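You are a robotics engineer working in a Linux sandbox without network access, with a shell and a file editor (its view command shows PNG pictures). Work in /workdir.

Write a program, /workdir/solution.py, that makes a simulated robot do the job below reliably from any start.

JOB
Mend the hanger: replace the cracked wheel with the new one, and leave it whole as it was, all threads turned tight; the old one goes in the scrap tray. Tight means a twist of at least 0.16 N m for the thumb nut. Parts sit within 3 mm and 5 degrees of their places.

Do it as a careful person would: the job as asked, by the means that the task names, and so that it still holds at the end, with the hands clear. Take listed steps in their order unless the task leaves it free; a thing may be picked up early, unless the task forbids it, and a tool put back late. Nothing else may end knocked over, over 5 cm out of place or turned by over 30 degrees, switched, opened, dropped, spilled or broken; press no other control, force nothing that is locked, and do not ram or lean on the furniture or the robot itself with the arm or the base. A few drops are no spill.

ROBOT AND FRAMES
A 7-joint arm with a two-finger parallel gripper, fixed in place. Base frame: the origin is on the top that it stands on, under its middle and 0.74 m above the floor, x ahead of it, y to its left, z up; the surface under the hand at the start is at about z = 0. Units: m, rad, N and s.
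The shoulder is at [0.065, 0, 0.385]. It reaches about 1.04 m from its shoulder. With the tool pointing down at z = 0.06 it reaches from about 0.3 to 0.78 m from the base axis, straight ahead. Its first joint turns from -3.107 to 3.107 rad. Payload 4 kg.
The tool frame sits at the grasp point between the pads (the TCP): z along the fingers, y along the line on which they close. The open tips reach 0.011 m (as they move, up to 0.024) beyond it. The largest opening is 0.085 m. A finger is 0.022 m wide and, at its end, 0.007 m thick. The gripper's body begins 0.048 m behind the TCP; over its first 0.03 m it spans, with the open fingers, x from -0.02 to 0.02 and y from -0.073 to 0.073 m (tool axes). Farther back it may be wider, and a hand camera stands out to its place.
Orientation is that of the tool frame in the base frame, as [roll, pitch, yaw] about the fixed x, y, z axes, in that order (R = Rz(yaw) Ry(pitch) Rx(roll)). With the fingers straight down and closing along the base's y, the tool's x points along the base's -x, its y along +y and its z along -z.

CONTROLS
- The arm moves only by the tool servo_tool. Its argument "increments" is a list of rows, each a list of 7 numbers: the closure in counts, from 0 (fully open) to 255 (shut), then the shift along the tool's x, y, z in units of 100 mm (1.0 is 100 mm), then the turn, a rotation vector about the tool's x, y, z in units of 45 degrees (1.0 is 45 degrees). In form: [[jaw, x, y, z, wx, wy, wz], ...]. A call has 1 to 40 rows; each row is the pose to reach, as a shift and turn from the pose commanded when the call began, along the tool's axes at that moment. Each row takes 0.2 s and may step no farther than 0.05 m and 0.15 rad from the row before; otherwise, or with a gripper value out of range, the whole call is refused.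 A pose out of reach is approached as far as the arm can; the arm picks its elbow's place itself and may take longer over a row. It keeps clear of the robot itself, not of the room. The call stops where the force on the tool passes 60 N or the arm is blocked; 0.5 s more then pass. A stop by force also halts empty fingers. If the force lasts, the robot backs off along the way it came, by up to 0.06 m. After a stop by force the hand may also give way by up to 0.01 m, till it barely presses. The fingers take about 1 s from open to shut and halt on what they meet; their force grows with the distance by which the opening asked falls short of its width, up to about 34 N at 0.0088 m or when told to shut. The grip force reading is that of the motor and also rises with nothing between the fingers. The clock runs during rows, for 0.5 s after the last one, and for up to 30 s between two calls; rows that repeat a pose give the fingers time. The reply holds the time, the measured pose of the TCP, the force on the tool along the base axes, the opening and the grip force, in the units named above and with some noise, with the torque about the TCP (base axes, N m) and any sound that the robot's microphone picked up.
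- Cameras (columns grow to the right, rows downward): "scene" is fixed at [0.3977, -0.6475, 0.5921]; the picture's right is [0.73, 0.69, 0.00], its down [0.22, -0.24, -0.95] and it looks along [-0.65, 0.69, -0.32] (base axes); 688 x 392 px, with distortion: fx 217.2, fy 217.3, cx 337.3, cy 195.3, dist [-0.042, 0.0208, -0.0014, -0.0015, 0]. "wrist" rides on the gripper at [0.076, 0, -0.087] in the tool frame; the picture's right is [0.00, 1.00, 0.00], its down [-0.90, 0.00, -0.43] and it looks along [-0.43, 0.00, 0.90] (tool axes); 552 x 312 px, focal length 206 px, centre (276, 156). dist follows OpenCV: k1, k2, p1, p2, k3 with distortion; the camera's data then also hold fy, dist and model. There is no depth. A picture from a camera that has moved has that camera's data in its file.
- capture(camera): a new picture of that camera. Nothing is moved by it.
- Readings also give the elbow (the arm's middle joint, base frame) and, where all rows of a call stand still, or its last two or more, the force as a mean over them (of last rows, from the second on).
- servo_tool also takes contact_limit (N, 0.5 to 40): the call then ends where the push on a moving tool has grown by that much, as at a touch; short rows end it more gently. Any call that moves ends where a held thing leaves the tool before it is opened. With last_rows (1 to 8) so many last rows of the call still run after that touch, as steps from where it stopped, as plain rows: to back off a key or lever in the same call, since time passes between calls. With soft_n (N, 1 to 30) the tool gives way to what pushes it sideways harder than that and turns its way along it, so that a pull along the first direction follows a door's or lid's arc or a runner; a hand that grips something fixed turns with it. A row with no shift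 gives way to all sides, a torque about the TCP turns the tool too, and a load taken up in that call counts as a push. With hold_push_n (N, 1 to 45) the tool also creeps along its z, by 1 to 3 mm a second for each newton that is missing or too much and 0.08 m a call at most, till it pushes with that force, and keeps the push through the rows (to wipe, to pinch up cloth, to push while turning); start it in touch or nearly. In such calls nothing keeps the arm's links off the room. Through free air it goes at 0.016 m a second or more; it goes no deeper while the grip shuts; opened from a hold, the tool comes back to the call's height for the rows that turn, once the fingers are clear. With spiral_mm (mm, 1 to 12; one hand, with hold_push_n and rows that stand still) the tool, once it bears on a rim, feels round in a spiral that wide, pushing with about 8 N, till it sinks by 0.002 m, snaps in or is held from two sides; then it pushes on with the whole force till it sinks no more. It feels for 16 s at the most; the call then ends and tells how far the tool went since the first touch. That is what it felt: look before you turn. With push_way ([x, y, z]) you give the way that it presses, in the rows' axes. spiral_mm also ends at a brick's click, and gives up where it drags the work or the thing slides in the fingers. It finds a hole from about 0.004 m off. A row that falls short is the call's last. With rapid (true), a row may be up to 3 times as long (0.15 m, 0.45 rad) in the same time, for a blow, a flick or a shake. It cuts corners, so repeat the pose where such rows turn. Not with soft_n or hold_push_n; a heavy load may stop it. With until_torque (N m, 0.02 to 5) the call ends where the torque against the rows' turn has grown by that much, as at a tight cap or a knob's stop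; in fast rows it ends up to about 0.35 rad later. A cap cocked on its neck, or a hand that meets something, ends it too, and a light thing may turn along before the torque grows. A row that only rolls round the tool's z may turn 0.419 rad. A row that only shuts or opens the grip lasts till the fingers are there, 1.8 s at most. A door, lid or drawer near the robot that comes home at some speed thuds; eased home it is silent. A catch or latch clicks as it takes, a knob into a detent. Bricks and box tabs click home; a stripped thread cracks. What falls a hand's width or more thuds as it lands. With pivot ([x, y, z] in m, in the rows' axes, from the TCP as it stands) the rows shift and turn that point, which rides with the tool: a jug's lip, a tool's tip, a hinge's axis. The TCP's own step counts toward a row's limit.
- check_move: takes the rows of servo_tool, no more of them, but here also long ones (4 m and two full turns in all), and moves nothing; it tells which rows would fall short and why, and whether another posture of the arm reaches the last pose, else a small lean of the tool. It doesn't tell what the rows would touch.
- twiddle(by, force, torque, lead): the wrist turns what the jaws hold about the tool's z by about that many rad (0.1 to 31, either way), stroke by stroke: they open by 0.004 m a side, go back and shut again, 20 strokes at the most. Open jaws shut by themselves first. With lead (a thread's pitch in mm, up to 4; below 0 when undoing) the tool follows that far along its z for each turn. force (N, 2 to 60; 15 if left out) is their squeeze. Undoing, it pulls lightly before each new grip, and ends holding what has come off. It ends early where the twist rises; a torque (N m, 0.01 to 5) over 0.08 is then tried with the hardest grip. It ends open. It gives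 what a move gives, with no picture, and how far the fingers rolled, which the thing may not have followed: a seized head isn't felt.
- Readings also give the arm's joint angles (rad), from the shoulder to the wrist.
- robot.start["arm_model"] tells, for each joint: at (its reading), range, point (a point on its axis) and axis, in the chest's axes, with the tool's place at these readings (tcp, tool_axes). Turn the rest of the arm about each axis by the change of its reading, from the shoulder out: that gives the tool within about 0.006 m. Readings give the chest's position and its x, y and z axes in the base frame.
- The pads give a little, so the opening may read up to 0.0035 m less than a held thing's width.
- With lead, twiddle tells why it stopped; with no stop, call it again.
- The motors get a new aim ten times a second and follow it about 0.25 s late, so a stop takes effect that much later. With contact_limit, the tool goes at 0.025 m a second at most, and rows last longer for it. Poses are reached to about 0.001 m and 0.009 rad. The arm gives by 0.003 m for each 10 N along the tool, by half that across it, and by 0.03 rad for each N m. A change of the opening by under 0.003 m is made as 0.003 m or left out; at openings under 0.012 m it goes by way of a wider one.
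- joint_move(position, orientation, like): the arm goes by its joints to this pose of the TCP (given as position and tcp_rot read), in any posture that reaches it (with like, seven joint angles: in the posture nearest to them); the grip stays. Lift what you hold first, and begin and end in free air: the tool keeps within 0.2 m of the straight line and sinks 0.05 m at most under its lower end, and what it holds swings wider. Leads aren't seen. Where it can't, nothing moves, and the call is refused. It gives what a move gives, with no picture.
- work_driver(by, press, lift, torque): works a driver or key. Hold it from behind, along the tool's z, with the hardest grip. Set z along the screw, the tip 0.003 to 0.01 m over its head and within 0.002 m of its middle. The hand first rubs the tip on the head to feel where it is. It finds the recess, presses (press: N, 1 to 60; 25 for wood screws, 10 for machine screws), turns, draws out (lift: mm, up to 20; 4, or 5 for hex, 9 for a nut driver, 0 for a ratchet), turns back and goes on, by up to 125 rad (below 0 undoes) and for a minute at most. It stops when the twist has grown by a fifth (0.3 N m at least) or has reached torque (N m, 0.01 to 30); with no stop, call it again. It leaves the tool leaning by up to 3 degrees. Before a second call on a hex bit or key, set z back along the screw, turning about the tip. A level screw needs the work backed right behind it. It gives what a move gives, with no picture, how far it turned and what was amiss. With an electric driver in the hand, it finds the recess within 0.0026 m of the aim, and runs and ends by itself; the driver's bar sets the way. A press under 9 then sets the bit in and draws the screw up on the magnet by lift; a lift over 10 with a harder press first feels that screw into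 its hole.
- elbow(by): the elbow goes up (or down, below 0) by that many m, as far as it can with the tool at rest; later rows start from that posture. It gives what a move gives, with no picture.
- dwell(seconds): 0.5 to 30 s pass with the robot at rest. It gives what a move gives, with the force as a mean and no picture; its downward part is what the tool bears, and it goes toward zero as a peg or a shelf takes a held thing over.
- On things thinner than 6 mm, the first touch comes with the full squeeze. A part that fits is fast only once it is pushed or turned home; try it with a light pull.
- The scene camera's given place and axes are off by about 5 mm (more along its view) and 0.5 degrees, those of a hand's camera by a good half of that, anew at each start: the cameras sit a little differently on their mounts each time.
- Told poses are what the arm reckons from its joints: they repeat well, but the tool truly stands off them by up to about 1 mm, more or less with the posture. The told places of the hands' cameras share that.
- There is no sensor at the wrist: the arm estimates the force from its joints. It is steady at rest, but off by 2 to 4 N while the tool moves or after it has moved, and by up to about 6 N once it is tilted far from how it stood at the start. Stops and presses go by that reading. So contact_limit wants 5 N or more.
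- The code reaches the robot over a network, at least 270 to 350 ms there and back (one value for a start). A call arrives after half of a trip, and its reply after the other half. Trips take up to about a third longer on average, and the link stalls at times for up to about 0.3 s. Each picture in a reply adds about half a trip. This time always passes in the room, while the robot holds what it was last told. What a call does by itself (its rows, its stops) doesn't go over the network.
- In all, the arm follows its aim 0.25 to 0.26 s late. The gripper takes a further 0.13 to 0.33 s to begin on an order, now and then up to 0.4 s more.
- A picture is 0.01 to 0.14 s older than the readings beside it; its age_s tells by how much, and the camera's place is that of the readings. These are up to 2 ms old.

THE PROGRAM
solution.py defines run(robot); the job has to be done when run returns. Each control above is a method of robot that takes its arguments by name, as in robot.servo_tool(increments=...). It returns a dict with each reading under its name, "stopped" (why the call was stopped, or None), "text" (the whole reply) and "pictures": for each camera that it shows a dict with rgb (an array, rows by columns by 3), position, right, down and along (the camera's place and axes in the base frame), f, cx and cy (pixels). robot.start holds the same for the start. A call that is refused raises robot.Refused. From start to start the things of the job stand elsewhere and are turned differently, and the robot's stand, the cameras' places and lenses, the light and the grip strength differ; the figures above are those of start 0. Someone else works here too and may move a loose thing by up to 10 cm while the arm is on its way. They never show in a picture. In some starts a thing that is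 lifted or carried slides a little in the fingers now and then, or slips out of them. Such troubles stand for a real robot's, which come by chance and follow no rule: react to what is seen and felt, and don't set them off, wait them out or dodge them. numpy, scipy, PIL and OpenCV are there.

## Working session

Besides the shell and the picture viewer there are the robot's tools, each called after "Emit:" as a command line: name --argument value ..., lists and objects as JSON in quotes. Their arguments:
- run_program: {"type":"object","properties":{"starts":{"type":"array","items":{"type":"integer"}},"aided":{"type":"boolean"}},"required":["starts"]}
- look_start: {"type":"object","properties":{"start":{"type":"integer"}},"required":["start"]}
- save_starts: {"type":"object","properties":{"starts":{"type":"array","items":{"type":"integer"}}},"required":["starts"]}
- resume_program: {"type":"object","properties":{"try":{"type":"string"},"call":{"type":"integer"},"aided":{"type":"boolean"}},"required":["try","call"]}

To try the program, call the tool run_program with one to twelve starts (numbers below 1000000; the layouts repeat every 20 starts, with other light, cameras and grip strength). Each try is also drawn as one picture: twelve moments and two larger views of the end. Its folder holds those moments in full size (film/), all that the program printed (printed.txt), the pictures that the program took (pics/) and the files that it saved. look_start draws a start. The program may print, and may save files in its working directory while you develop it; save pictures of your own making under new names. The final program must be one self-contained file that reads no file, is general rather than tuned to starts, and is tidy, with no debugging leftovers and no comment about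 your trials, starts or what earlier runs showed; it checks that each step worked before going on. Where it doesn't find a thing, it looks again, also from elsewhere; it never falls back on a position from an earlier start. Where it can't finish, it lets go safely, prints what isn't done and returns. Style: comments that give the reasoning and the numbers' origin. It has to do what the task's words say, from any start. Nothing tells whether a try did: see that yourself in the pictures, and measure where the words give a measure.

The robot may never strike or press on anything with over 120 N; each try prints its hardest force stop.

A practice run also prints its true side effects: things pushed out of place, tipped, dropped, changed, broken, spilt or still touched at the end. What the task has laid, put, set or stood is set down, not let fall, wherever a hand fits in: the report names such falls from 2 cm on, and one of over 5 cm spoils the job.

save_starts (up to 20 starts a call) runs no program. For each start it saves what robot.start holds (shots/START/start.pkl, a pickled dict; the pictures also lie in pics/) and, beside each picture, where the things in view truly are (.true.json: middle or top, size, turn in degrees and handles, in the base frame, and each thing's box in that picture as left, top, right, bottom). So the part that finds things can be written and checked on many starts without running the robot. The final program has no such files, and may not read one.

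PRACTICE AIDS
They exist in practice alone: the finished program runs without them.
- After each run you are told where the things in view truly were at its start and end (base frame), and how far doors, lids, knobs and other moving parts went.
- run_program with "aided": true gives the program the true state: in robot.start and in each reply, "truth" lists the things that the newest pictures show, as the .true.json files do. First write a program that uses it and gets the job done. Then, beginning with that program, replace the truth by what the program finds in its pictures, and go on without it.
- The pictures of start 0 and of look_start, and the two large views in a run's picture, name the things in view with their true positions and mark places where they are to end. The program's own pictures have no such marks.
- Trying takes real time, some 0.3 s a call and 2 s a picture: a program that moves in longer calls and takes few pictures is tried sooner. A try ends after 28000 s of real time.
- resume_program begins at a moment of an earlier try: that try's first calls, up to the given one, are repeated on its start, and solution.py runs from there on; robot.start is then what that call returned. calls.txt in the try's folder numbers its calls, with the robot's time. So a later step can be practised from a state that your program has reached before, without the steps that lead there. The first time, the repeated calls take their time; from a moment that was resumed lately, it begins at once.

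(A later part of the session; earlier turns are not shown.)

```bash
cd /workdir && cat act.py
```

```text
# ------------------------------------------------------------------------------ the arm

CARRY = 0.125    # TCP height at which the finger tips and a held part clear the nuts by 18 mm
SHUT = 0.0
STROKE = 4.6     # the wrist rolls 3.05 rad either way; this keeps 0.75 rad from its stops


def down(yaw, lean=0.0):
    """Fingers down, the camera on the side that yaw points to, the fingers leaning that way."""
    return Rotation.from_euler("ZY", [yaw, -lean]).as_matrix() @ np.diag([1.0, -1.0, -1.0])


def azimuth(place):
    """The way from the arm's first joint to a place: at this yaw the wrist is in mid-range."""
    return np.arctan2(place[1], place[0] - 0.06)


def lean_for(place):
    """Upright, the hand works from 0.24 to 0.68 m out; leaning adds the 0.31 m from wrist to TCP."""
    radius = np.hypot(place[0] - 0.06, place[1])
    return np.arcsin(np.clip((radius - np.clip(radius, 0.24, 0.68)) / 0.31, -0.5, 0.8))


class Hand:
    """Moves the tool to poses in the base frame.

    Rows count from the commanded pose, which the robot doesn't tell, so it is kept here as the
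    aim. Joint friction leaves the measured pose about 0.5 mm off it.
    """

    def __init__(self, robot):
        self.robot, self.mount = robot, np.zeros(6)
        self.gap = 0.085     # the opening that is asked for
        self.held = None     # the part being carried
        self.span = 0.0      # the opening with which it was taken
        self.read(robot.start)
        self.lose_aim()

    def read(self, reply):
        self.tcp = np.array(reply["position"])
        self.axes = Rotation.from_euler("xyz", reply["tcp_rot"]).as_matrix()
        self.opening, self.twist = reply["grip_width"], reply["wrist_torque"][2]
        self.stopped = reply.get("stopped")

    def lose_aim(self):
        self.aim, self.aim_axes, self.readings = self.tcp, self.axes, 0

    def check_aim(self):
        """In free air the measured pose tells the aim: keeps a running mean of that."""
        error = self.tcp - self.aim
        self.readings = 1 if np.linalg.norm(error) > 0.002 else min(self.readings + 1, 5)
        turn = Rotation.from_matrix(self.aim_axes.T @ self.axes).as_rotvec()
        self.aim = self.aim + error / self.readings
        self.aim_axes = self.aim_axes @ Rotation.from_rotvec(turn / self.readings).as_matrix()

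    def look(self):
        picture = self.robot.capture(camera="wrist")["pictures"]["wrist"]
        return View(picture, self.tcp, self.axes, self.opening, self.mount)

    def servo(self, places, turns=None, **options):
        """One call through these places, with turns as rotation vectors in the tool's axes."""
        turns = np.zeros((len(places), 3)) if turns is None else turns
        jaw = np.full(len(places), round((0.085 - self.gap) * 3000))
        rows = np.c_[jaw, (np.array(places) - self.aim) @ self.aim_axes * 10, turns * 4 / PI]
        self.read(self.robot.servo_tool(increments=rows.tolist(), **options))
        self.aim = np.array(places[-1])
        self.aim_axes = self.aim_axes @ Rotation.from_rotvec(turns[-1]).as_matrix()
        if self.stopped or "hold_push_n" in options:
            self.lose_aim()
        part = self.held
        if part and (self.opening < self.span - 0.004 or "left the tool" in str(self.stopped)):
            self.held = None
            part.pose, part.askew = np.array([*self.tcp, part.pose[3]]), 0
            raise Mishap(f"the {part.name} slipped out of the fingers")

    def move(self, place, axes=None, **options):
        """Along a straight line, in rows just under the longest allowed."""
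        turn = np.zeros(3) if axes is None else Rotation.from_matrix(self.aim_axes.T @ axes).as_rotvec()
        shift = place - self.aim
        count = int(max(np.linalg.norm(shift) / 0.04, np.linalg.norm(turn) / 0.14)) + 1
        parts = np.append(np.arange(1, count + 1) / count, 1)[:, None]
        self.servo(self.aim + parts * shift, parts * turn, **options)

    def grip(self, gap):
        self.gap = gap
        self.servo([self.aim])

    def take(self, part):
        self.held, self.span = part, self.opening

    def release(self, gap):
        self.held = None
        self.grip(gap)

    def rise(self):
        """Straight up to the carrying height; a part that jams on a stud is not forced."""
        if self.aim[2] < CARRY - 0.005:
            self.move(np.array([*self.aim[:2], CARRY]), **({"contact_limit": 25} if self.held else {}))
            if self.stopped:
                self.release(min(self.opening + 0.015, 0.085))
                raise Mishap("the hand was held back on its way up")
            self.check_aim()

    def travel(self, place, axes):
        """Goes to above place, at the carrying height or higher."""
        self.rise()
        self.move(np.array([*place[:2], max(place[2], CARRY)]), axes)
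        if self.stopped:
            raise Mishap(f"the arm stopped on its way: {self.stopped}")
        self.check_aim()

    def swing(self, place, axes):
        """Goes there by the joints, into a posture with the elbow up and the wrist unwound."""
        self.move(np.array([*self.aim[:2], max(self.aim[2], 0.37)]))    # over the leaflet
        try:
            self.read(self.robot.joint_move(position=list(place), like=[0.3, 0.3, 0, 1.4, 0, 1.3, 1.3],
                                            orientation=Rotation.from_matrix(axes).as_euler("xyz").tolist()))
            self.lose_aim()
        except self.robot.Refused:
            self.travel(place, axes)

    def lower(self, z, slow=0.0, force=10):
        """Straight down to z or to a touch. A stop acts 0.25 s late, so the last stretch
        (slow) is taken at 10 mm a second, which adds no more than 8 N."""
        x, y, top = self.aim
        axes, bend = self.aim_axes, min(z + slow, top)
        heights = [*np.arange(top, bend, -0.005)[1:], *np.arange(bend, z, -0.002), z]
        self.servo([[x, y, height] for height in heights], contact_limit=force)
        self.aim, self.aim_axes = np.array([x, y, self.aim[2]]), axes    # a stop keeps to the line

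    def feel(self, millimetres):
        """Presses down lightly and circles until the held part drops over the stud."""
        self.servo([self.aim] * 4, hold_push_n=8, spiral_mm=millimetres)

    def roll(self, angle, gap, end=None, rate=0.41, **options):
        """Sets the grip, then rolls clockwise (seen from above) while going to end."""
        self.gap = gap
        shift = np.zeros(3) if end is None else end - self.aim
        parts = np.append(np.linspace(0, 1, int(abs(angle) / rate) + 2), 1)[:, None]
        self.servo(self.aim + parts * shift, parts * angle * UP, **options)

    def unwind(self):
        """Rises and rolls back to the middle of the wrist's range."""
        self.rise()
        self.roll(self.wound(), self.gap)

    def wound(self):
        """How far the wrist is wound anticlockwise from its middle."""
        yaw = np.arctan2(self.aim_axes[1, 0], self.aim_axes[0, 0])
        return (yaw - azimuth(self.aim) + PI) % (2 * PI) - PI

    def is_anchored(self):
        """Pulls by 5 mm, about 16 N: what a thread holds doesn't follow."""
        home, before = self.aim, self.tcp[2]
        self.move(home + 0.005 * UP)
        if self.tcp[2] - before > 0.002:
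            return False
        self.servo([home])
        return True


# ------------------------------------------------------------------------------ the job

class Part:
    """A loose thing. pose: x, y, z of the middle of its top face, and its yaw, as last known."""

    def __init__(self, name, kind, pose, mounted=False):
        self.name, self.kind, self.pose = name, kind, np.array(pose, float)
        self.mounted = mounted    # it sits on a stud, so it can't have been moved
        self.lost = False         # it has to be searched for
        self.askew = 0            # how often in a row it was found not to lie flat
        self.offset = None        # while it is held: its place in the tool frame,
        self.lean = 0.0           # and the hand's lean at which it is level
        # Opened by this much the fingers clear it by 7.5 mm or more a side.
        self.gap = kind.width + (0.015 if kind.width < 0.03 else 0.02)


class Job:
    def __init__(self, robot):
        self.hand = Hand(robot)
        self.hanger = self.studs = self.yard = self.tray = None
        self.parts, self.nuts = [], []
        self.steps = ["find the hanger, the new wheel and the tray", "take off the nuts",
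                      "take off the cover plate", "take off the spacer",
                      "put the cracked wheel in the tray", "fit the new wheel", "fit the spacer",
                      "fit the cover plate", "screw on and tighten the nuts"]

    def add(self, name, kind, place, top, mounted=True):
        self.parts.append(Part(name, kind, [*place[:2], top, self.hanger[3]], mounted))
        return self.parts[-1]

    def on_hanger(self, x, y):
        return self.hanger[:3] * [1, 1, 0] + yaw_matrix(self.hanger[3]) @ [x, y, 0]

    # -------------------------------------------------------------------------- finding

    def spot(self, part, views, centre, half, heights=None, least=0.5):
        """Looks for the part within half of centre; if it is there, updates its pose."""
        kind = part.kind
        heights = [part.pose[2]] if heights is None else heights
        yaws = [part.pose[3]]
        if kind is TRAY or (kind is PLATE and half > 0.05):
            yaws = np.radians(np.arange(-90, 90, 4))
        elif kind is PLATE:
            yaws = part.pose[3] + np.radians(np.arange(-6, 7, 2))
        for score, pose in match(views, kind.outline, centre, half, heights, yaws):
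            if score < least:
                break
            # Another part of the same look (a wheel's hub resembles a spacer) is not this one.
            taken = any(other is not part and np.linalg.norm((other.pose - pose)[:3] / [2, 2, 1]) < 0.007
                        for other in self.parts)
            if not taken and max(view.share(kind.colour, pose, kind.face) for view in views) > 0.6:
                spread = [min(half, 0.003)] * 2 + [0.004 * (len(heights) > 1), 0.05 * (len(yaws) > 1)]
                part.pose = fit(views, kind.outline, pose, spread)[0]
                return True
        return False

    def spot_lump(self, part, views, centre, half):
        """The same for a part that is tilted or on edge; its place is then good to 3 mm."""
        known = [(other.kind.outline, other.pose) for other in self.parts if other not in (part, self.tray)]
        edges = np.vstack([outline[:, :2] @ yaw_matrix(pose[3])[:2, :2].T + pose[:2]
                           for outline, pose in [(HANGER, self.hanger), *known]])
        for place in lumps(views, part.kind, centre, half):
            if np.linalg.norm(edges - place[:2], axis=1).min() > part.kind.width / 2:
                # Its upper side is what shows, so the fingers are sent 12 mm deeper.
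                part.pose[:3] = place + (part.kind.height / 2 - 0.012) * UP
                return True
        return False

    def easy_axes(self, place, lean=0.0):
        """The tool's axes for work at place: with that lean, or more if the reach calls for it."""
        lean = max(lean, lean_for(place), key=abs)
        return down(azimuth(place), lean) if lean else down(self.hanger[3])

    def look_at(self, place, distance, back=0.0, axes=None):
        """A picture from that far along the tool; back keeps a held part out of the way."""
        axes = self.easy_axes(place) if axes is None else axes
        self.hand.travel(place[:3] - axes @ [back, 0, distance], axes)
        return self.hand.look()

    def search(self, part):
        """Looks round the place where the part was last known, in widening steps.

        It may lie on the hanger or hang on a stud, so each look is a pair that tells height.
        """
        if not self.hand.held:
            self.hand.grip(0.085)
        kind = part.kind
        heights = kind.height + np.arange(0, 0.001 if kind is TRAY else 0.085, 0.005)
        steps = ((0, 0), (0, -1), (1, 0), (-1, 0), (1, -1), (-1, -1), (0, 1), (1, 1), (2, 0), (0, -2), (0, 0))
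        for count, (x, y) in enumerate(steps):
            centre = part.pose[:3] * [1, 1, 0] + [0.14 * x, 0.14 * y, 0]
            # The hand stays clear of the robot's stand and of the leaflet behind the hanger.
            stand = np.array([max(centre[0], 0.3), min(centre[1], self.hanger[1] + 0.06), 0])
            views = [self.look_at(stand + [0, side, 0], 0.19) for side in (-0.04, 0.04)]
            for other in self.parts:
                if kind is SPACER and other.kind in (NEW_WHEEL, OLD_WHEEL) and not other.mounted:
                    self.spot(other, views, centre, 0.15)    # lest its hub be taken for the spacer
            found = (self.spot(part, views, centre, 0.13, heights, least=0.65)
                     or kind not in (PLATE, TRAY) and self.spot_lump(part, views, centre, 0.13)
                     or self.spot(part, views, centre, 0.13, heights))
            stud = min(self.studs, key=lambda s: np.linalg.norm(s[:2] - part.pose[:2]))
            # A stud hides much of a spacer, so there a weak match has to do, and the fingers
            # will tell. If they have just missed it there, that guess comes last.
            if (not found and kind is SPACER and np.linalg.norm(stud[:2] - centre[:2]) < 0.02
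                    and (count or not part.mounted)):
                found = self.spot(part, views, stud, 0.002, np.arange(SPACER_TOP, 0.085, 0.003), 0.3)
            if found:
                part.lost = False
                seat = self.hanger if kind is PLATE else stud
                part.mounted = np.linalg.norm(seat[:2] - part.pose[:2]) < 0.004
                if part.pose[2] < kind.height + 0.005:
                    part.pose[2] = kind.height
                return
        raise Unfinished(f"the {part.name} is nowhere to be seen")

    def height_map(self, view, grid):
        """How high things stand: what isn't plainly bare wood counts as high as the tray."""
        bare = cv2.medianBlur(np.uint8(view.shows("wood", grid)[0]), 3)
        height = np.where(bare, 0, TRAY.height)
        x, y, _ = np.moveaxis((grid - self.hanger[:3]) @ yaw_matrix(self.hanger[3]), -1, 0)
        height[(np.abs(x) < 0.112) & (np.abs(y - 0.05) < 0.102)] = 0.018    # board and back plate
        height[np.hypot(np.abs(x) - STUD_X, y) < 0.029] = NUT_TOP
        return height

    def free_place(self, view, wish, half_x, half_y):
        """The middle of the bare patch of bench, of this size, that lies nearest to wish."""
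        cell = 0.004
        grid = level_grid(wish, 0, 60, cell)
        patch = np.ones((2 * int(half_y / cell) + 1, 2 * int(half_x / cell) + 1))
        free = cv2.dilate(self.height_map(view, grid), patch) == 0
        # It has to be in upright reach, and so far in front that the gripper clears the studs.
        radius = np.hypot(grid[..., 0] - 0.06, grid[..., 1])
< truncated lines 294-380 >
...s down on both sides of the part."""
        hand, kind = self.hand, part.kind
        searched = part.lost
        if searched:
            self.search(part)
        hand.grip(part.gap)
        part.lean = max(lean_for(part.pose), lean_for(bound_for.pose) if bound_for else 0, key=abs)
        axes = self.easy_axes(part.pose, part.lean)
        if kind is PLATE:
            axes, part.lean = down(part.pose[3]), 0
        hand.travel(self.grip_place(part, axes), axes)
        if not part.mounted:
            view = hand.look()
            if not self.spot(part, [view], part.pose, 0.02, least=0.6) and not searched:
                raise Mishap(f"the {part.name} isn't where it was")
            if kind is PLATE or part.askew:    # set down askew, it has room, and the way matters
                axes, part.lean = down(part.pose[3]), 0
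            else:
                axes = self.roomiest_axes(part, view, part.lean)
            hand.travel(self.grip_place(part, axes), axes)
        elif kind is NUT:
            hand.roll(hand.wound() + STROKE / 2, part.gap)
            axes = down(azimuth(part.pose) - STROKE / 2)
            hand.travel(self.grip_place(part, axes), axes)

        depth = self.grip_place(part, axes)[2]
        hand.lower(depth, slow=0.004)
        if hand.stopped:
            # The tips are on the ground, and they reach out farther as they shut.
            clear = hand.tcp[2] + tip_reach(kind.width) - tip_reach(part.gap) + 0.0008
            if clear > depth + kind.depth - 0.0025:
                if searched and not part.mounted:
                    self.drag(part, view)
                raise Mishap(f"something keeps the fingers from the {part.name}")
            hand.move(np.array([*hand.aim[:2], clear]))

    def pick(self, part, bound_for=None):
        """Takes the part up. If it is bound for a far place, with the lean that it needs there."""
        hand, kind = self.hand, part.kind
        self.reach_round(part, bound_for)
        hand.grip(SHUT)
        # A loose part that lies on edge may be caught by its faces.
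        if not (kind.width if part.mounted else kind.height) - 0.003 < hand.opening < kind.width + 0.003:
            raise Mishap(f"the fingers missed the {part.name}")
        # Between the fingers a part scores 0.67 or more; tilted or upside down, under 0.5.
        square = part.mounted or self.spot(part, [hand.look()], part.pose, 0.02, least=0.55)
        part.askew = 0 if square else part.askew + 1
        part.offset = (part.pose[:3] - hand.tcp) @ hand.axes * [1, 0, 1]    # the jaws centre it
        threaded, part.mounted = part.mounted and kind is NUT, False
        if threaded:
            self.unscrew(part)
        hand.take(part)
        hand.rise()
        if threaded:
            hand.unwind()
        if not square:
            raise Mishap(f"the {part.name} didn't lie flat")

    def drag(self, part, view):
        """Slides a hemmed-in part up to 40 mm toward the open, with the shut tips on its top."""
        hand, cell = self.hand, 0.004
        way = (self.tray.pose[:3] - part.pose[:3]) * [1, 1, 0]    # inside the tray, to its middle
        if np.linalg.norm(way) > 0.07:
            clutter = cv2.GaussianBlur(self.height_map(view, level_grid(part.pose, 0, 30, cell)), None, 7)
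            ways = circle(0.04)[:, :3]
            col, row = np.round(ways[:, :2].T / cell).astype(int) + 30
            way = ways[np.argmin(clutter[row, col])]
        hand.rise()
        hand.grip(SHUT)
        touch = part.pose[:3] - hand.aim_axes[:, 2] * tip_reach(0)
        hand.travel(touch, hand.aim_axes)
        hand.lower(touch[2] - 0.003, slow=0.012, force=6)
        if hand.tcp[2] < touch[2] + 0.012:    # a higher touch is on something else
            # Sliding takes about 5 N; the tool gives way to anything firmer.
            hand.servo(hand.aim + np.linspace(0, 1, 11)[:, None] * way, hold_push_n=12, soft_n=12)
        hand.rise()

    def unscrew(self, nut):
        """Turns the nut off stroke by stroke, rising with the thread, until it follows a pull."""
        hand = self.hand
        for _ in range(16):    # ten strokes make its 7.3 turns
            hand.roll(-STROKE, SHUT, hand.aim + PITCH * STROKE / (2 * PI) * UP)
            if abs(hand.opening - NUT.width) > 0.003:
                raise Mishap("the fingers lost the nut")
            if not hand.is_anchored():
                return
            hand.roll(STROKE, nut.gap)
        raise Unfinished("a nut doesn't come off")

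    # -------------------------------------------------------------------------- putting

    def set_down(self, part, place, axes):
        """Lowers the held part until its foot touches at place, and lets go."""
        hand = self.hand
        top = place + part.kind.height * UP
        target = top - axes @ part.offset
        hand.travel(target, axes)
        hand.lower(target[2] - 0.004, slow=0.016)
        # It may have slid down in the fingers by some mm; a higher touch is on something else.
        if hand.tcp[2] > target[2] + 0.012 and not part.askew:
            raise Mishap(f"something is in the way under the {part.name}")
        hand.release(part.gap)
        part.pose = np.array([*top, np.arctan2(axes[1, 0], axes[0, 0])])
        hand.rise()

    def park(self, part, wish=None):
        """Sets the held part on a bare place of the bench."""
        wish = self.yard + [0.1, 0, 0] if wish is None else wish
        axes = self.easy_axes(wish, part.lean)
        view = self.look_at(wish, 0.2 if part.kind is PLATE else CARRY, 0.04, axes)
        half_y = part.gap / 2 + 0.018    # room for the open fingers
        half_x = 0.1 if part.kind is PLATE else half_y if part.askew else half_y - 0.01
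        self.set_down(part, self.free_place(view, wish, half_x, half_y), axes)

    def tumble(self, part):
        """Sets the held part down with the hand leaning by 70 degrees, as far as the bench lets it.

        That is past its tipping point: a part on edge falls flat, and a nut that is upside down
        comes to stand on edge, to go on over the same way next time.
        """
        hand, lean = self.hand, np.radians(70)
        wish = self.yard + [0.15, -0.05, 0]
        place = self.free_place(self.look_at(wish, 0.17, 0.04), wish, 0.06, 0.07)
        yaw = azimuth(place) + 1.2    # the hand lies over the bench's front, clear of the hanger
        place = place + yaw_matrix(yaw) @ [0.02, 0, 0]
        hand.travel(place, down(yaw))
        hand.travel(place, down(yaw, lean))
        corner = 0.011 * np.sin(lean) + tip_reach(hand.opening) * np.cos(lean)    # of the finger tips
        hand.lower(corner + 0.002, slow=0.016)
        hand.release(part.gap)
        part.pose = np.array([*place[:2], part.kind.height, yaw])
        hand.travel(place, down(yaw))

    def put_aside(self, part):
        """Frees the hand for a fresh grip; a part that was askew twice is turned over."""
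        by_faces = self.hand.span < part.kind.width - 0.005
        if part.kind is PLATE:
            self.park_plate(part)
        elif part.askew > 1 and not by_faces:
            self.tumble(part)
        else:
            self.park(part)
            part.pose[3] -= by_faces * PI / 2    # so that the next grip is across its rim
        part.lost = part.askew > 0

    def park_plate(self, plate):
        """Lays the plate across the two parked nuts, where the fingers can reach round it."""
        view = self.look_at(self.yard + [0, 0.1, 0], 0.15)    # from aside, past the plate
        if all(self.spot(nut, [view], nut.pose, 0.02) for nut in self.nuts):
            a, b = sorted((nut.pose[:3] for nut in self.nuts), key=lambda place: place[0])
            if 0.07 < np.linalg.norm(b - a) < 0.13:
                return self.set_down(plate, (a + b) / 2, down(np.arctan2(b[1] - a[1], b[0] - a[0])))
        return self.park(plate)

    def scrap(self, wheel):
        """Sets the held wheel in the middle of the tray, and sees that it lies there."""
        hand, tray = self.hand, self.tray
        for _ in range(4):
            before = tray.pose
            view = self.look_at(before, 0.16, 0.05, self.easy_axes(before, wheel.lean))
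            if not self.spot(tray, [view], before, 0.13):
                self.search(tray)
            elif np.linalg.norm(tray.pose[:2] - before[:2]) < 0.03:
                break    # it was in full view
        floor = np.array([*tray.pose[:2], TRAY_FLOOR])
        self.set_down(wheel, floor, self.easy_axes(floor, wheel.lean))
        view = self.look_at(floor, 0.15, 0.04)
        if not (self.spot(wheel, [view], floor, 0.05) and view.share("red", wheel.pose, 0.04) > 0.8):
            raise Mishap("the cracked wheel isn't in the tray")

    def slide_on(self, part, seat, top, axes):
        """Lowers the held part over a stud until its top is at that height. Says if it got there.

        The stud's tip has about 1 mm of play in the hole and its shoulder 0.5 mm, so the part
        may catch at either, and is then felt on.
        """
        hand = self.hand
        target = seat + top * UP - axes @ part.offset
        hand.travel(target, axes)
        hand.lower(target[2] - 0.003, slow=STUD_TOP + part.kind.height - top + 0.008, force=8)
        for millimetres in (3, 3, 3, 6):
            if hand.tcp[2] < target[2] + 0.002:
                break
            hand.feel(millimetres)
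        return hand.tcp[2] < target[2] + 0.002

    def mount(self, part, seat, top):
        if not self.slide_on(part, seat, top, down(self.hanger[3])):
            raise Mishap(f"the {part.name} doesn't go all the way down")
        self.hand.release(part.gap)
        part.pose, part.mounted = np.array([*seat[:2], top, self.hanger[3]]), True
        self.hand.rise()

    def screw_on(self, nut, stud):
        """Starts the held nut on its thread, runs it down and tightens it."""
        hand = self.hand
        hand.travel(stud, down(self.hanger[3]))
        hand.roll(hand.wound() - STROKE / 2, SHUT)
        self.slide_on(nut, stud, NUT_TOP_LOOSE, down(azimuth(stud) + STROKE / 2))
        hand.roll(STROKE, SHUT, hold_push_n=5)
        if not hand.is_anchored():
            hand.unwind()
            raise Mishap("the nut didn't catch the thread")
        hand.held, nut.mounted = None, True
        nut.pose = np.array([*stud[:2], NUT_TOP, 0])
        lowest = self.grip_place(nut, down(0))[2]
        for stroke in range(1, 18):
            place = np.array([*stud[:2], max(hand.tcp[2], lowest + 0.001)])
            hand.roll(hand.wound() - STROKE / 2, nut.gap, place)
            # The seat is a hard stop, six turns down, and is met slowly. The twist that the
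            # arm reckons wavers by 0.15 N m, so only a rise of 0.4 N m counts.
            hand.roll(STROKE, SHUT, place - PITCH * STROKE / (2 * PI) * UP,
                      rate=0.41 if stroke < 7 else 0.125, until_torque=0.4)
            if hand.stopped and self.tighten():
                break
        else:
            raise Unfinished("a nut doesn't get tight")
        hand.grip(nut.gap)
        hand.unwind()
        # A nut that jammed on its way would feel tight too, but stand higher.
        view = self.look_at(nut.pose, 0.05)
        seen = self.spot(nut, [view], stud, 0, NUT_TOP + np.arange(-0.002, 0.012, 0.001), least=0.4)
        if not seen or nut.pose[2] > NUT_TOP + 0.003:
            raise Mishap("the nut isn't down on the plate")

    def tighten(self):
        """Turns on in small steps until the nut bears hard on the plate. Says if it does.

        Over its last 0.4 rad the nut drags with about 0.23 N m. Then it stands, and the twist
        peaks at 0.65 to 0.9 N m each time the pads ride over one of its ten corners. So
        0.5 N m, three times what is asked, tells the seat from the drag and spares the thread.
        """
        for _ in range(28):
            self.hand.roll(0.03, SHUT)
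            if self.hand.twist > 0.5:
                print(f"a nut bears a twist of {self.hand.twist:.2f} N m")
                return True
        return False

    # -------------------------------------------------------------------------- the whole

    def transfer(self, part, put, *where, bound_for=None):
        """Picks the part and puts it; after a mishap finds it again, or takes a fresh grip."""
        hand = self.hand
        for _ in range(20):
            try:
                if hand.held:
                    self.put_aside(part)
                self.pick(part, bound_for)
                if put in (self.mount, self.screw_on) and abs(part.lean) > 0.02:
                    continue    # it goes on a stud only from an upright grip
                return put(part, *where)
            except Mishap as mishap:
                print(f"{mishap}; trying again")
                if not hand.held:
                    part.lost = True
                    hand.grip(max(hand.gap, part.gap))
                    hand.unwind()
        raise Unfinished(f"the {part.name} can't be handled")

    def done(self):
        print("done:", self.steps.pop(0))

    def mend(self):
        new_wheel = self.survey()
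        self.done()
        self.nuts = [self.add("nut", NUT, stud, NUT_TOP) for stud in self.studs]
        for nut, x in zip(self.nuts, (0.01, -0.09)):
            self.transfer(nut, self.park, self.yard + [x, 0, 0])
        self.done()
        plate = self.add("cover plate", PLATE, self.hanger, PLATE_TOP)
        self.transfer(plate, self.park_plate)
        self.done()
        stud, sound_stud = self.cracked_stud()
        self.add("sound wheel", NEW_WHEEL, sound_stud, WHEEL_TOP)
        self.add("other spacer", SPACER, sound_stud, SPACER_TOP)
        old_wheel = self.add("cracked wheel", OLD_WHEEL, stud, WHEEL_TOP)
        spacer = self.add("spacer", SPACER, stud, SPACER_TOP)
        self.transfer(spacer, self.park)
        self.done()
        self.transfer(old_wheel, self.scrap, bound_for=self.tray)
        self.done()
        for part, seat, top in ((new_wheel, stud, WHEEL_TOP), (spacer, stud, SPACER_TOP),
                                (plate, self.on_hanger(0, 0), PLATE_TOP)):
            self.transfer(part, self.mount, seat, top)
            self.done()
        for nut, stud in zip(self.nuts, self.studs):
            self.transfer(nut, self.screw_on, stud)
        self.done()

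    def withdraw(self):
        """Sets down whatever is still held, and takes the open hand up and away."""
        hand = self.hand
        if hand.held:
            try:
                self.park(hand.held)
            except Mishap:
                if hand.held:
                    hand.lower(0.02, slow=0.016)
        hand.release(min(hand.opening + 0.015, 0.085))
        hand.move(np.array([*hand.aim[:2], max(hand.aim[2], 0.22)]))


def run(robot):
    job = Job(robot)
    try:
        job.mend()
    except (Mishap, Unfinished, robot.Refused) as trouble:
        print(f"Stopped: {trouble}. Not done: {'; '.join(job.steps)}.")
    job.withdraw()
```

```bash
cd /workdir && sed -n 290,385p act.py; cat drop.py dev.py build.sh f.sh v.sh dat.py show.py drops.py
```

```text
        patch = np.ones((2 * int(half_y / cell) + 1, 2 * int(half_x / cell) + 1))
        free = cv2.dilate(self.height_map(view, grid), patch) == 0
        # It has to be in upright reach, and so far in front that the gripper clears the studs.
        radius = np.hypot(grid[..., 0] - 0.06, grid[..., 1])
        ahead = (self.hanger[:3] - grid) @ yaw_matrix(self.hanger[3])[:, 1]
        places = grid[free & (radius > 0.28 + half_x) & (radius < 0.68 - half_x) & (ahead > 0.12)]
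        if not len(places):
            raise Mishap("no bare place on the bench is in view")
        return places[np.argmin(np.linalg.norm(places - wish, axis=1))]

    def survey(self):
        """Finds the hanger, the tray and the new wheel, and the camera's error of mount."""
        hand = self.hand
        for x, y in ((0.5, 0.15), (0.55, 0.0), (0.45, 0.28), (0.5, -0.2)):
            hand.swing([x, y, 0.44], down(PI / 2, 0.3))
            overview = hand.look()
            yaws = np.radians(np.arange(-30, 31, 3))
            score, pose = match([overview], HANGER, [x, y], 0.3, [0.0], yaws)[0]
            if score > 0.45:
                self.hanger = pose
                break
        else:
            raise Unfinished("the hanger is nowhere to be seen")

        # Seen from three sides, a shift of the camera can be told from a shift of the hanger.
        views = []
        for x, y, z, yaw in ((0, 0.02, 0.16, PI / 2), (0, 0.02, 0.16, 0), (0, 0.03, 0.16, -PI / 2),
                             (STUD_X, 0, 0.13, 0), (-STUD_X, 0, 0.13, 0)):
            hand.travel(self.on_hanger(x, y) + z * UP, down(pose[3] + yaw))
            views.append(hand.look())
        spread = [0.01, 0.01, 0.001, 0.05] + [0.003] * 3 + [0.006] * 3
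        numbers, share = fit(views, HANGER, [*pose, *hand.mount], spread, (10, 8, 6, 4, 3, 2, 1.5, 1.5))
        if share < 0.45:
            raise Unfinished("the hanger doesn't look as it should")
        self.hanger, hand.mount = numbers[:4], numbers[4:]
        self.studs = [self.on_hanger(x, 0) for x in (STUD_X, -STUD_X)]

        overview.set_mount(hand.mount)
        beside = self.on_hanger(0.22, 0)
        self.tray = self.add("tray", TRAY, beside, TRAY.height, mounted=False)
        wheel = self.add("new wheel", NEW_WHEEL, beside, NEW_WHEEL.height, mounted=False)
        for part in (self.tray, wheel):
            if not self.spot(part, [overview], beside, 0.3, least=0.6):
                self.search(part)
        # The parts that come off wait in front of the hanger, within 0.26 by 0.12 m.
        self.yard = self.free_place(overview, self.on_hanger(0, -0.14), 0.13, 0.06)
        return wheel

    def cracked_stud(self):
        """The stud whose wheel shows dark lines on its face, and the other one."""
        self.hand.grip(0.085)
        for back in (0.03, 0.06, 0.0):
            view = self.look_at(self.on_hanger(0, 0), 0.13, back)
            depths = [crack_depth(view, stud) for stud in self.studs]
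            if max(depths) > 0.1 and max(depths) > 2 * min(depths):
                return self.studs[np.argmax(depths)], self.studs[np.argmin(depths)]
        raise Unfinished("it can't be seen which wheel is cracked")

    # -------------------------------------------------------------------------- taking

    @staticmethod
    def grip_place(part, axes):
        """The TCP that has the part's axis between the pads and the tips at their depth."""
        kind = part.kind
        lean = np.arccos(min(-axes[2, 2], 1))
        middle = min(kind.height / 2, kind.depth)
        # Leaning, it is a corner of the 22 mm wide finger that reaches lowest.
        beyond = (kind.depth - middle - 0.011 * np.sin(lean)) / np.cos(lean)
        return part.pose[:3] - middle * UP - axes[:, 2] * (tip_reach(kind.width) - beyond)

    def roomiest_axes(self, part, view, lean):
        """Turns the grip on a round part so that the open hand stays clear of its neighbours."""
        cells, cell = 60, 0.002
        height = self.height_map(view, level_grid(part.pose, 0, cells, cell))
        tip, half = tip_reach(part.kind.width), part.gap / 2
        hull = [(0.014, half, tip), (0.014, half + 0.011, tip), (0.02, half + 0.026, tip - 0.034),
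                (0.025, 0.075, -0.048)]    # the finger tip, its knuckle and the gripper's body
        probes = np.array([(a * x, b * y, z) for x, y, z in hull for a in (-1, 0, 1) for b in (-1, 1)])

        def cost(turn):
            axes = down(ahead + turn, lean)
            points = self.grip_place(part, axes) + probes @ axes.T
            col, row = np.clip(np.round((points - part.pose[:3]) / cell).astype(int)[:, :2].T + cells, 0, 2 * cells)
            return np.maximum(height[row, col] - points[:, 2], 0).sum() + 0.005 * abs(turn)

        ahead = azimuth(part.pose) if lean else self.hanger[3]
        widest = 0.8 if lean else 1.6    # a lean gains reach only while it points outward
        return down(ahead + min(np.arange(-widest, widest + 0.1, 0.2), key=cost), lean)

    def reach_round(self, part, bound_for):
        """Brings the open fingers down on both sides of the part."""
        hand, kind = self.hand, part.kind
        searched = part.lost
        if searched:
            self.search(part)
        hand.grip(part.gap)


def hook(spy):
    import sys
    seed = int(spy.start['pictures']['wrist']['rgb'].astype(int).sum())
    rng = np.random.default_rng(seed); orig = spy.r; count = {}
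    class R:
        def __getattr__(s, n): return getattr(orig, n)
        def servo_tool(s, increments, **k):
            hand = spy.job.hand; inc = np.array(increments); part = hand.held
            fr = sys._getframe(1); chain = []
            while fr: chain.append(fr.f_code.co_name); fr = fr.f_back
            if part and np.linalg.norm(inc[-1, 1:4]) > 0.3 and ('rise' in chain or 'travel' in chain) and count.get(id(part), 0) < 3:
                near = min(np.linalg.norm((hand.aim + r[1:4] @ hand.aim_axes.T / 10 - spy.job.hanger[:3])[:2]) for r in inc) < 0.15
                if rng.random() < (0.3 if near else 0.1) * (0.5 if 'rise' in chain else 1):
                    count[id(part)] = count.get(id(part), 0) + 1
                    P = np.vstack([np.zeros(3), inc[:, 1:4]]) @ hand.aim_axes.T / 10 + hand.aim
                    w = 1 + 3.0 * (np.linalg.norm((P[:-2] - spy.job.hanger[:3])[:, :2], axis=1) < 0.13)
                    n = rng.choice(len(w), p=w / w.sum())
                    inc = inc[:n + 3]; inc[n:, 0] = max(0, round((0.085 - part.kind.width - 0.008) * 3000))
                    orig.servo_tool(increments=inc.tolist())
                    r = orig.servo_tool(increments=[[255, 0, 0, 0, 0, 0, 0]])
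                    r['stopped'] = 'the held thing left the tool'
                    _bi.print('   DROP', part.name, np.round(P[n] * 1000), file=spy.f)
                    return r
            return orig.servo_tool(increments=increments, **k)
    spy.r = R()


# ---- practice-only logging wrapper
import pickle as _pk, builtins as _bi, traceback as _tb
_run = run
DROP = {}
class _Spy:
    def __init__(s, robot):
        s.r = robot; s.start = robot.start; s.Refused = robot.Refused; s.log = []; s.last = robot.start
        s.f = open('full.txt', 'w'); s.n = 0; s.job = None; s.want = ''
    def __getattr__(s, name):
        def call(**k):
            import sys
            fr = sys._getframe(1); chain = []
            while fr and fr.f_code.co_name not in ('run', 'mend'):
                chain.append(fr.f_code.co_name); fr = fr.f_back
            tag = '/'.join(c for c in reversed(chain) if c not in ('servo', 'transfer', '<listcomp>'))
            r = getattr(s.r, name)(**k); s.n += 1
            if name == 'capture':
                r2 = dict(r); r2['arm'] = {a: s.last[a] for a in ('position', 'tcp_rot', 'grip_width')}; r2['tag'] = tag; r2['n'] = s.n
                r2['mount'] = s.job.hand.mount.copy(); r2['hanger'] = s.job.hanger; s.log.append(r2)
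                T = [f"<{x['name'][-9:]} {np.round(np.array(x['centre'])*1000).astype(int).tolist()} {x['yaw']:.0f} t{x['tilt']}>" for x in r.get('truth', []) if 'centre' in x and 'search' in tag and x['name'].endswith(s.want)]
                _bi.print(s.n, 'PIC', len(s.log) - 1, tag, *T, file=s.f)
            else:
                s.last = L = r; p = np.array(L['position'])
                t = [l[:70] for l in L['text'].split('\n') if not l.startswith(('chest', 'elbow', 'joint', 'time_s', 'position', 'tcp_rot', 'wrist_', 'mean force', 'grip'))]
                T = [f"<{x['name'][-9:]} {np.round(np.array(x['centre'])*1000).astype(int).tolist()} {x['yaw']:.0f} t{x['tilt']}>" for x in L.get('truth', []) if 'centre' in x and np.linalg.norm(np.array(x['centre']) - p) < 0.035]
                _bi.print(s.n, f"{L['time_s']:.0f}s", tag, len(k.get('increments', [])), *[f'{a[:4]}={b}' for a, b in k.items() if a not in ('increments', 'position', 'orientation', 'like')],
                          'p', np.round(p * 1000, 1).tolist(), 'r', L['tcp_rot'], 'F', np.round(L.get('mean force', L['wrist_force']), 1).tolist(), 'Tz', L['wrist_torque'][2],
                          'w', round(L['grip_width'] * 1000, 1), 'gf', round(L['gripper_force']), 'q7', L['joint angles'][6], 'el', L['elbow'][2], *t, *T, file=s.f)
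            s.f.flush()
            return r
        return call
def run(robot):
    global print, match, Job
    spy = _Spy(robot)
    def print(*a):
        _bi.print('##', *a, file=spy.f)
        if not str(a[0]).startswith(('done','a nut bears')): _bi.print(f"{spy.last['time_s']:.0f}s call {spy.n}:", *a)
    m0, s0, i0 = match, Job.spot, Job.__init__
    def match(*a):
        c = m0(*a); _bi.print('   match', [(round(float(k[0]), 2), np.round(k[1] * 1000).astype(int).tolist()) for k in c[:2]], file=spy.f); return c
    def spot(self, part, *a, **k):
        ok = s0(self, part, *a, **k); _bi.print('   spot', part.name, ok, np.round(part.pose * 1000, 1).tolist(), file=spy.f); return ok
    se0 = Job.search
    def search(self, part):
        spy.want = part.name.split()[-1]; return se0(self, part)
    Job.search = search
    def init(self, r): i0(self, r); spy.job = self
    Job.spot, Job.__init__ = spot, init
    if 'hook' in globals(): hook(spy)
    try: _run(spy)
    except Exception: _bi.print(_tb.format_exc()[-1200:])
    _bi.print('left:', spy.job.steps, f"{spy.last['time_s']:.0f}s", spy.n, 'calls')
    _bi.print('hanger', spy.job.hanger, 'yard', spy.job.yard, file=spy.f); spy.f.flush()
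    _pk.dump(spy.log, open('log.pkl', 'wb'))
#!/bin/bash
cd /workdir; cat vis.py act.py "$@" > solution.py; python -m py_compile solution.py && python -m pyflakes solution.py 2>/dev/null; true
#!/bin/bash
F='PIC\|match\|spot\|##\|lower\|pick/grip\|DROP\|stopped\|drag 11\|feel\|release'
./v.sh $1 $2 $3 270 | grep "$F" | sed 's/pick.reach_round.//; s/search.search.look_at.//; s/the tool went since the first touch:/went/' | uniq | cut -c1-${4:-210}
#!/bin/bash
# v.sh run from to
sed -e 's/\[//g; s/\]//g; s/, / /g; s/the force on the tool changed by as much as was ask/touch/; s/the torque grew by the amount asked; the commanded p*/torque/' runs/$1/full.txt | awk -v a=$2 -v b=$3 '{ if ($1 ~ /^[0-9]+$/) n=$1; if (n>=a && n<=b) print }' | sed -E 's/ q7 [-0-9.]+ el [0-9.]+//; s/ r ([-0-9.]+) ([-0-9.]+) / r \2 /' | cut -c1-${4:-220}
from show import *
from vis import *
def mk(r,mount=np.zeros(6)):
    return View(r['pictures']['wrist'],np.array(r['arm']['position']),Rotation.from_euler('xyz',r['arm']['tcp_rot']).as_matrix(),r['arm']['grip_width'],mount)
def tr(r,n,near=None):
    c=[t for t in r['truth'] if t['name']==n]
    if not c: return None
    return min(c,key=lambda t:np.hypot(*(np.array(t['centre'])[:2]-np.array(r['arm']['position'] if near is None else near)[:2])))
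def logs(p): 
    for d in sorted(glob.glob(p)): yield d,pickle.load(open(d+'/log.pkl','rb'))
def draw(v,r,outline,pose,k=2):
    im=cv2.resize(bgr(r),None,fx=k,fy=k,interpolation=cv2.INTER_CUBIC)
    for u in (v.project(place_outline(v,outline,pose)[0])+.5)*k-.5:
        if 0<=u[0]<im.shape[1]-1 and 0<=u[1]<im.shape[0]-1: im[int(round(u[1])),int(round(u[0]))]=(0,255,0)
    return im
def hanger(sx=0.020,ty=0.0565,wx=0.091,wy=0.0175,fx=0.089,fy=-0.030,sy=0.149,rn=0.01425,rh=0.0049,zn=0.082,zb=0.018,tx=0.022):
    o=[line((sx,0.06),(sx,sy-.002),zb,.006),line((-sx,sy-.002),(-sx,.06),zb,.006),line((sx-.002,sy),(-sx+.002,sy),zb,.006),
       line((wx-.01,wy+(ty-wy)*.01/(wx-tx)),(tx,ty),zb,.006),line((-tx,ty),(-wx+.01,wy+(ty-wy)*.01/(wx-tx)),zb,.006),
       line((-.08,fy),(.08,fy),zb,.006),rectangle(.08,.018,.065,.005)]
    for x in(-.055,.055): o+=[circle(rn,x,zn),circle(rh,x,zn,12)]
    return np.vstack(o)
import pickle,cv2,numpy as np,glob,sys
def grid(ims,cols,out):
    ims=list(ims)
    while len(ims)%cols: ims.append(ims[0]*0)
    cv2.imwrite(out,np.vstack([np.hstack(ims[r:r+cols]) for r in range(0,len(ims),cols)]))
def bgr(r,t=''):
    im=r['pictures']['wrist']['rgb'][:,:,::-1].copy(); cv2.putText(im,t,(5,15),0,0.5,(0,255,0),1); return im
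import glob, re, sys
for f in sorted(glob.glob(f'runs/{sys.argv[1]}_*/full.txt')):
    L = open(f).read().split('\n')
    H = [l for l in L if l.startswith('hanger')]
    h = [float(x) * 1000 for x in re.findall(r'-?\d\.\d+(?:e[-+]\d+)?', H[0])[:2]] if H else [0, 0]
    for i, l in enumerate(L):
        if 'DROP' in l:
            p = [float(x) for x in re.findall(r'-?\d+\.', l)]
            j = i + 1; T = None; res = []
            while j < len(L) and 'DROP' not in L[j] and 'done:' not in L[j]:
                if 'PIC' in L[j] and '<' in L[j] and T is None:
                    c = [(m[0], float(m[1]), float(m[2]), float(m[3]), m[4], m[5]) for m in re.findall(r'<([^\[]*) \[(-?\d+), (-?\d+), (-?\d+)\] (-?\d+) t(\d+)', L[j])]
                    T = ' '.join(f'({x[1]-h[0]:.0f},{x[2]-h[1]:.0f},{x[3]:.0f} y{x[4]} t{x[5]})' for x in c if not (abs(x[1]-h[0]+55) < 2 and abs(x[2]-h[1]) < 2 and x[3] in (74, 54, 39)))
                if L[j].startswith('##') and 'slipped' not in L[j]: res.append(L[j][3:28])
                j += 1
            print(f[5:17], l.split('[')[0][8:].ljust(14), f'at ({p[0]-h[0]:.0f},{p[1]-h[1]:.0f},{p[2]:.0f}) ->', T, len(res), res[:1] or '')
```

```bash
cd /workdir && ls runs; ls runs/* | head -60
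```

```text
002_start1
003_start1
004_start1
005_start1
006_start1
007_start1
008_start1
009_start1
010_start1
011_start100
011_start101
011_start102
011_start103
011_start104
011_start105
011_start106
011_start107
011_start108
011_start110
011_start118
011_start119
012_start118
012_start209
012_start211
012_start212
012_start213
012_start214
012_start215
012_start216
012_start217
012_start222
012_start223
012_start230
013_start119
013_start230
014_start230
015_start230
016_start230
017_start300
017_start301
017_start302
017_start303
017_start304
017_start305
017_start306
017_start307
017_start308
017_start309
017_start311
017_start312
018_start313
018_start314
018_start315
018_start316
018_start317
018_start318
018_start319
018_start320
018_start321
018_start322
018_start323
018_start330
019_start313
019_start314
019_start315
019_start316
019_start317
019_start318
019_start319
019_start320
019_start321
019_start322
019_start323
019_start330
020_start314
020_start315
020_start319
020_start322
020_start323
020_start324
020_start325
020_start326
020_start327
020_start328
020_start329
020_start331
021_start326
021_start332
021_start333
021_start334
021_start335
021_start336
021_start337
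021_start338
021_start339
021_start340
021_start341
021_start342
runs/002_start1:
pics

runs/003_start1:
calls.txt
film
film.png
log.pkl
pics
printed.txt
solution.py

runs/004_start1:
calls.txt
film
film.png
log.pkl
pics
printed.txt
solution.py

runs/005_start1:
calls.txt
film
film.png
log.pkl
pics
printed.txt
solution.py

runs/006_start1:
calls.txt
film
film.png
log.pkl
pics
printed.txt
solution.py

runs/007_start1:
calls.txt
film
film.png
log.pkl
pics
printed.txt
solution.py

runs/008_start1:
calls.txt
film
film.png
log.pkl
pics
printed.txt
solution.py

runs/009_start1:
calls.txt
film
```

```bash
cd /workdir && cat runs/021_start337/printed.txt | head -40; grep -n "DROP\|##" runs/021_start337/full.txt | cut -c1-150
```

```text
150s call 56: the nut slipped out of the fingers; trying again
468s call 185: the spacer slipped out of the fingers; trying again
499s call 201: the spacer slipped out of the fingers; trying again
556s call 229: the cover plate slipped out of the fingers; trying again
595s call 246: the cover plate slipped out of the fingers; trying again
632s call 263: the cover plate slipped out of the fingers; trying again
678s call 281: something keeps the fingers from the cover plate; trying again
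720s call 299: something keeps the fingers from the cover plate; trying again
762s call 318: something keeps the fingers from the cover plate; trying again
803s call 333: the cover plate didn't lie flat; trying again
907s call 358: the cover plate doesn't go all the way down; trying again
996s call 379: the cover plate doesn't go all the way down; trying again
1096s call 400: the cover plate doesn't go all the way down; trying again
1189s call 421: the cover plate doesn't go all the way down; trying again
1279s call 442: the cover plate doesn't go all the way down; trying again
1360s call 463: the cover plate doesn't go all the way down; trying again
1428s call 492: the nut slipped out of the fingers; trying again
1459s call 508: the nut slipped out of the fingers; trying again
1490s call 524: the nut didn't lie flat; trying again
1528s call 543: the nut slipped out of the fingers; trying again
1557s call 559: the nut didn't lie flat; trying again
1594s call 578: the nut didn't lie flat; trying again
1640s call 599: the nut didn't lie flat; trying again
1692s call 621: the nut slipped out of the fingers; trying again
left: [] 2165s 727 calls
19:## done: find the hanger, the new wheel and the tray
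63:## the nut slipped out of the fingers; trying again
139:## done: take off the nuts
155:## done: take off the cover plate
170:## done: take off the spacer
188:## done: put the cracked wheel in the tray
206:## done: fit the new wheel
219:   DROP spacer [558.  49. 125.]
221:## the spacer slipped out of the fingers; trying again
245:   DROP spacer [484. 225. 125.]
247:## the spacer slipped out of the fingers; trying again
275:## done: fit the spacer
288:   DROP cover plate [415. 173. 125.]
290:## the cover plate slipped out of the fingers; trying again
313:   DROP cover plate [401. 256. 125.]
315:## the cover plate slipped out of the fingers; trying again
338:   DROP cover plate [409. 339. 126.]
340:## the cover plate slipped out of the fingers; trying again
365:## something keeps the fingers from the cover plate; trying again
388:## something keeps the fingers from the cover plate; trying again
412:## something keeps the fingers from the cover plate; trying again
436:## the cover plate didn't lie flat; trying again
472:## the cover plate doesn't go all the way down; trying again
502:## the cover plate doesn't go all the way down; trying again
532:## the cover plate doesn't go all the way down; trying again
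562:## the cover plate doesn't go all the way down; trying again
592:## the cover plate doesn't go all the way down; trying again
622:## the cover plate doesn't go all the way down; trying again
651:## done: fit the cover plate
664:   DROP nut [475.  92. 125.]
666:## the nut slipped out of the fingers; trying again
688:   DROP nut [463. 221. 125.]
690:## the nut slipped out of the fingers; trying again
715:## the nut didn't lie flat; trying again
743:## the nut slipped out of the fingers; trying again
766:## the nut didn't lie flat; trying again
792:## the nut didn't lie flat; trying again
820:## the nut didn't lie flat; trying again
848:   DROP nut [609.  58. 125.]
850:## the nut slipped out of the fingers; trying again
918:## a nut bears a twist of 0.53 N m
963:## a nut bears a twist of 0.54 N m
971:## done: screw on and tighten the nuts
```

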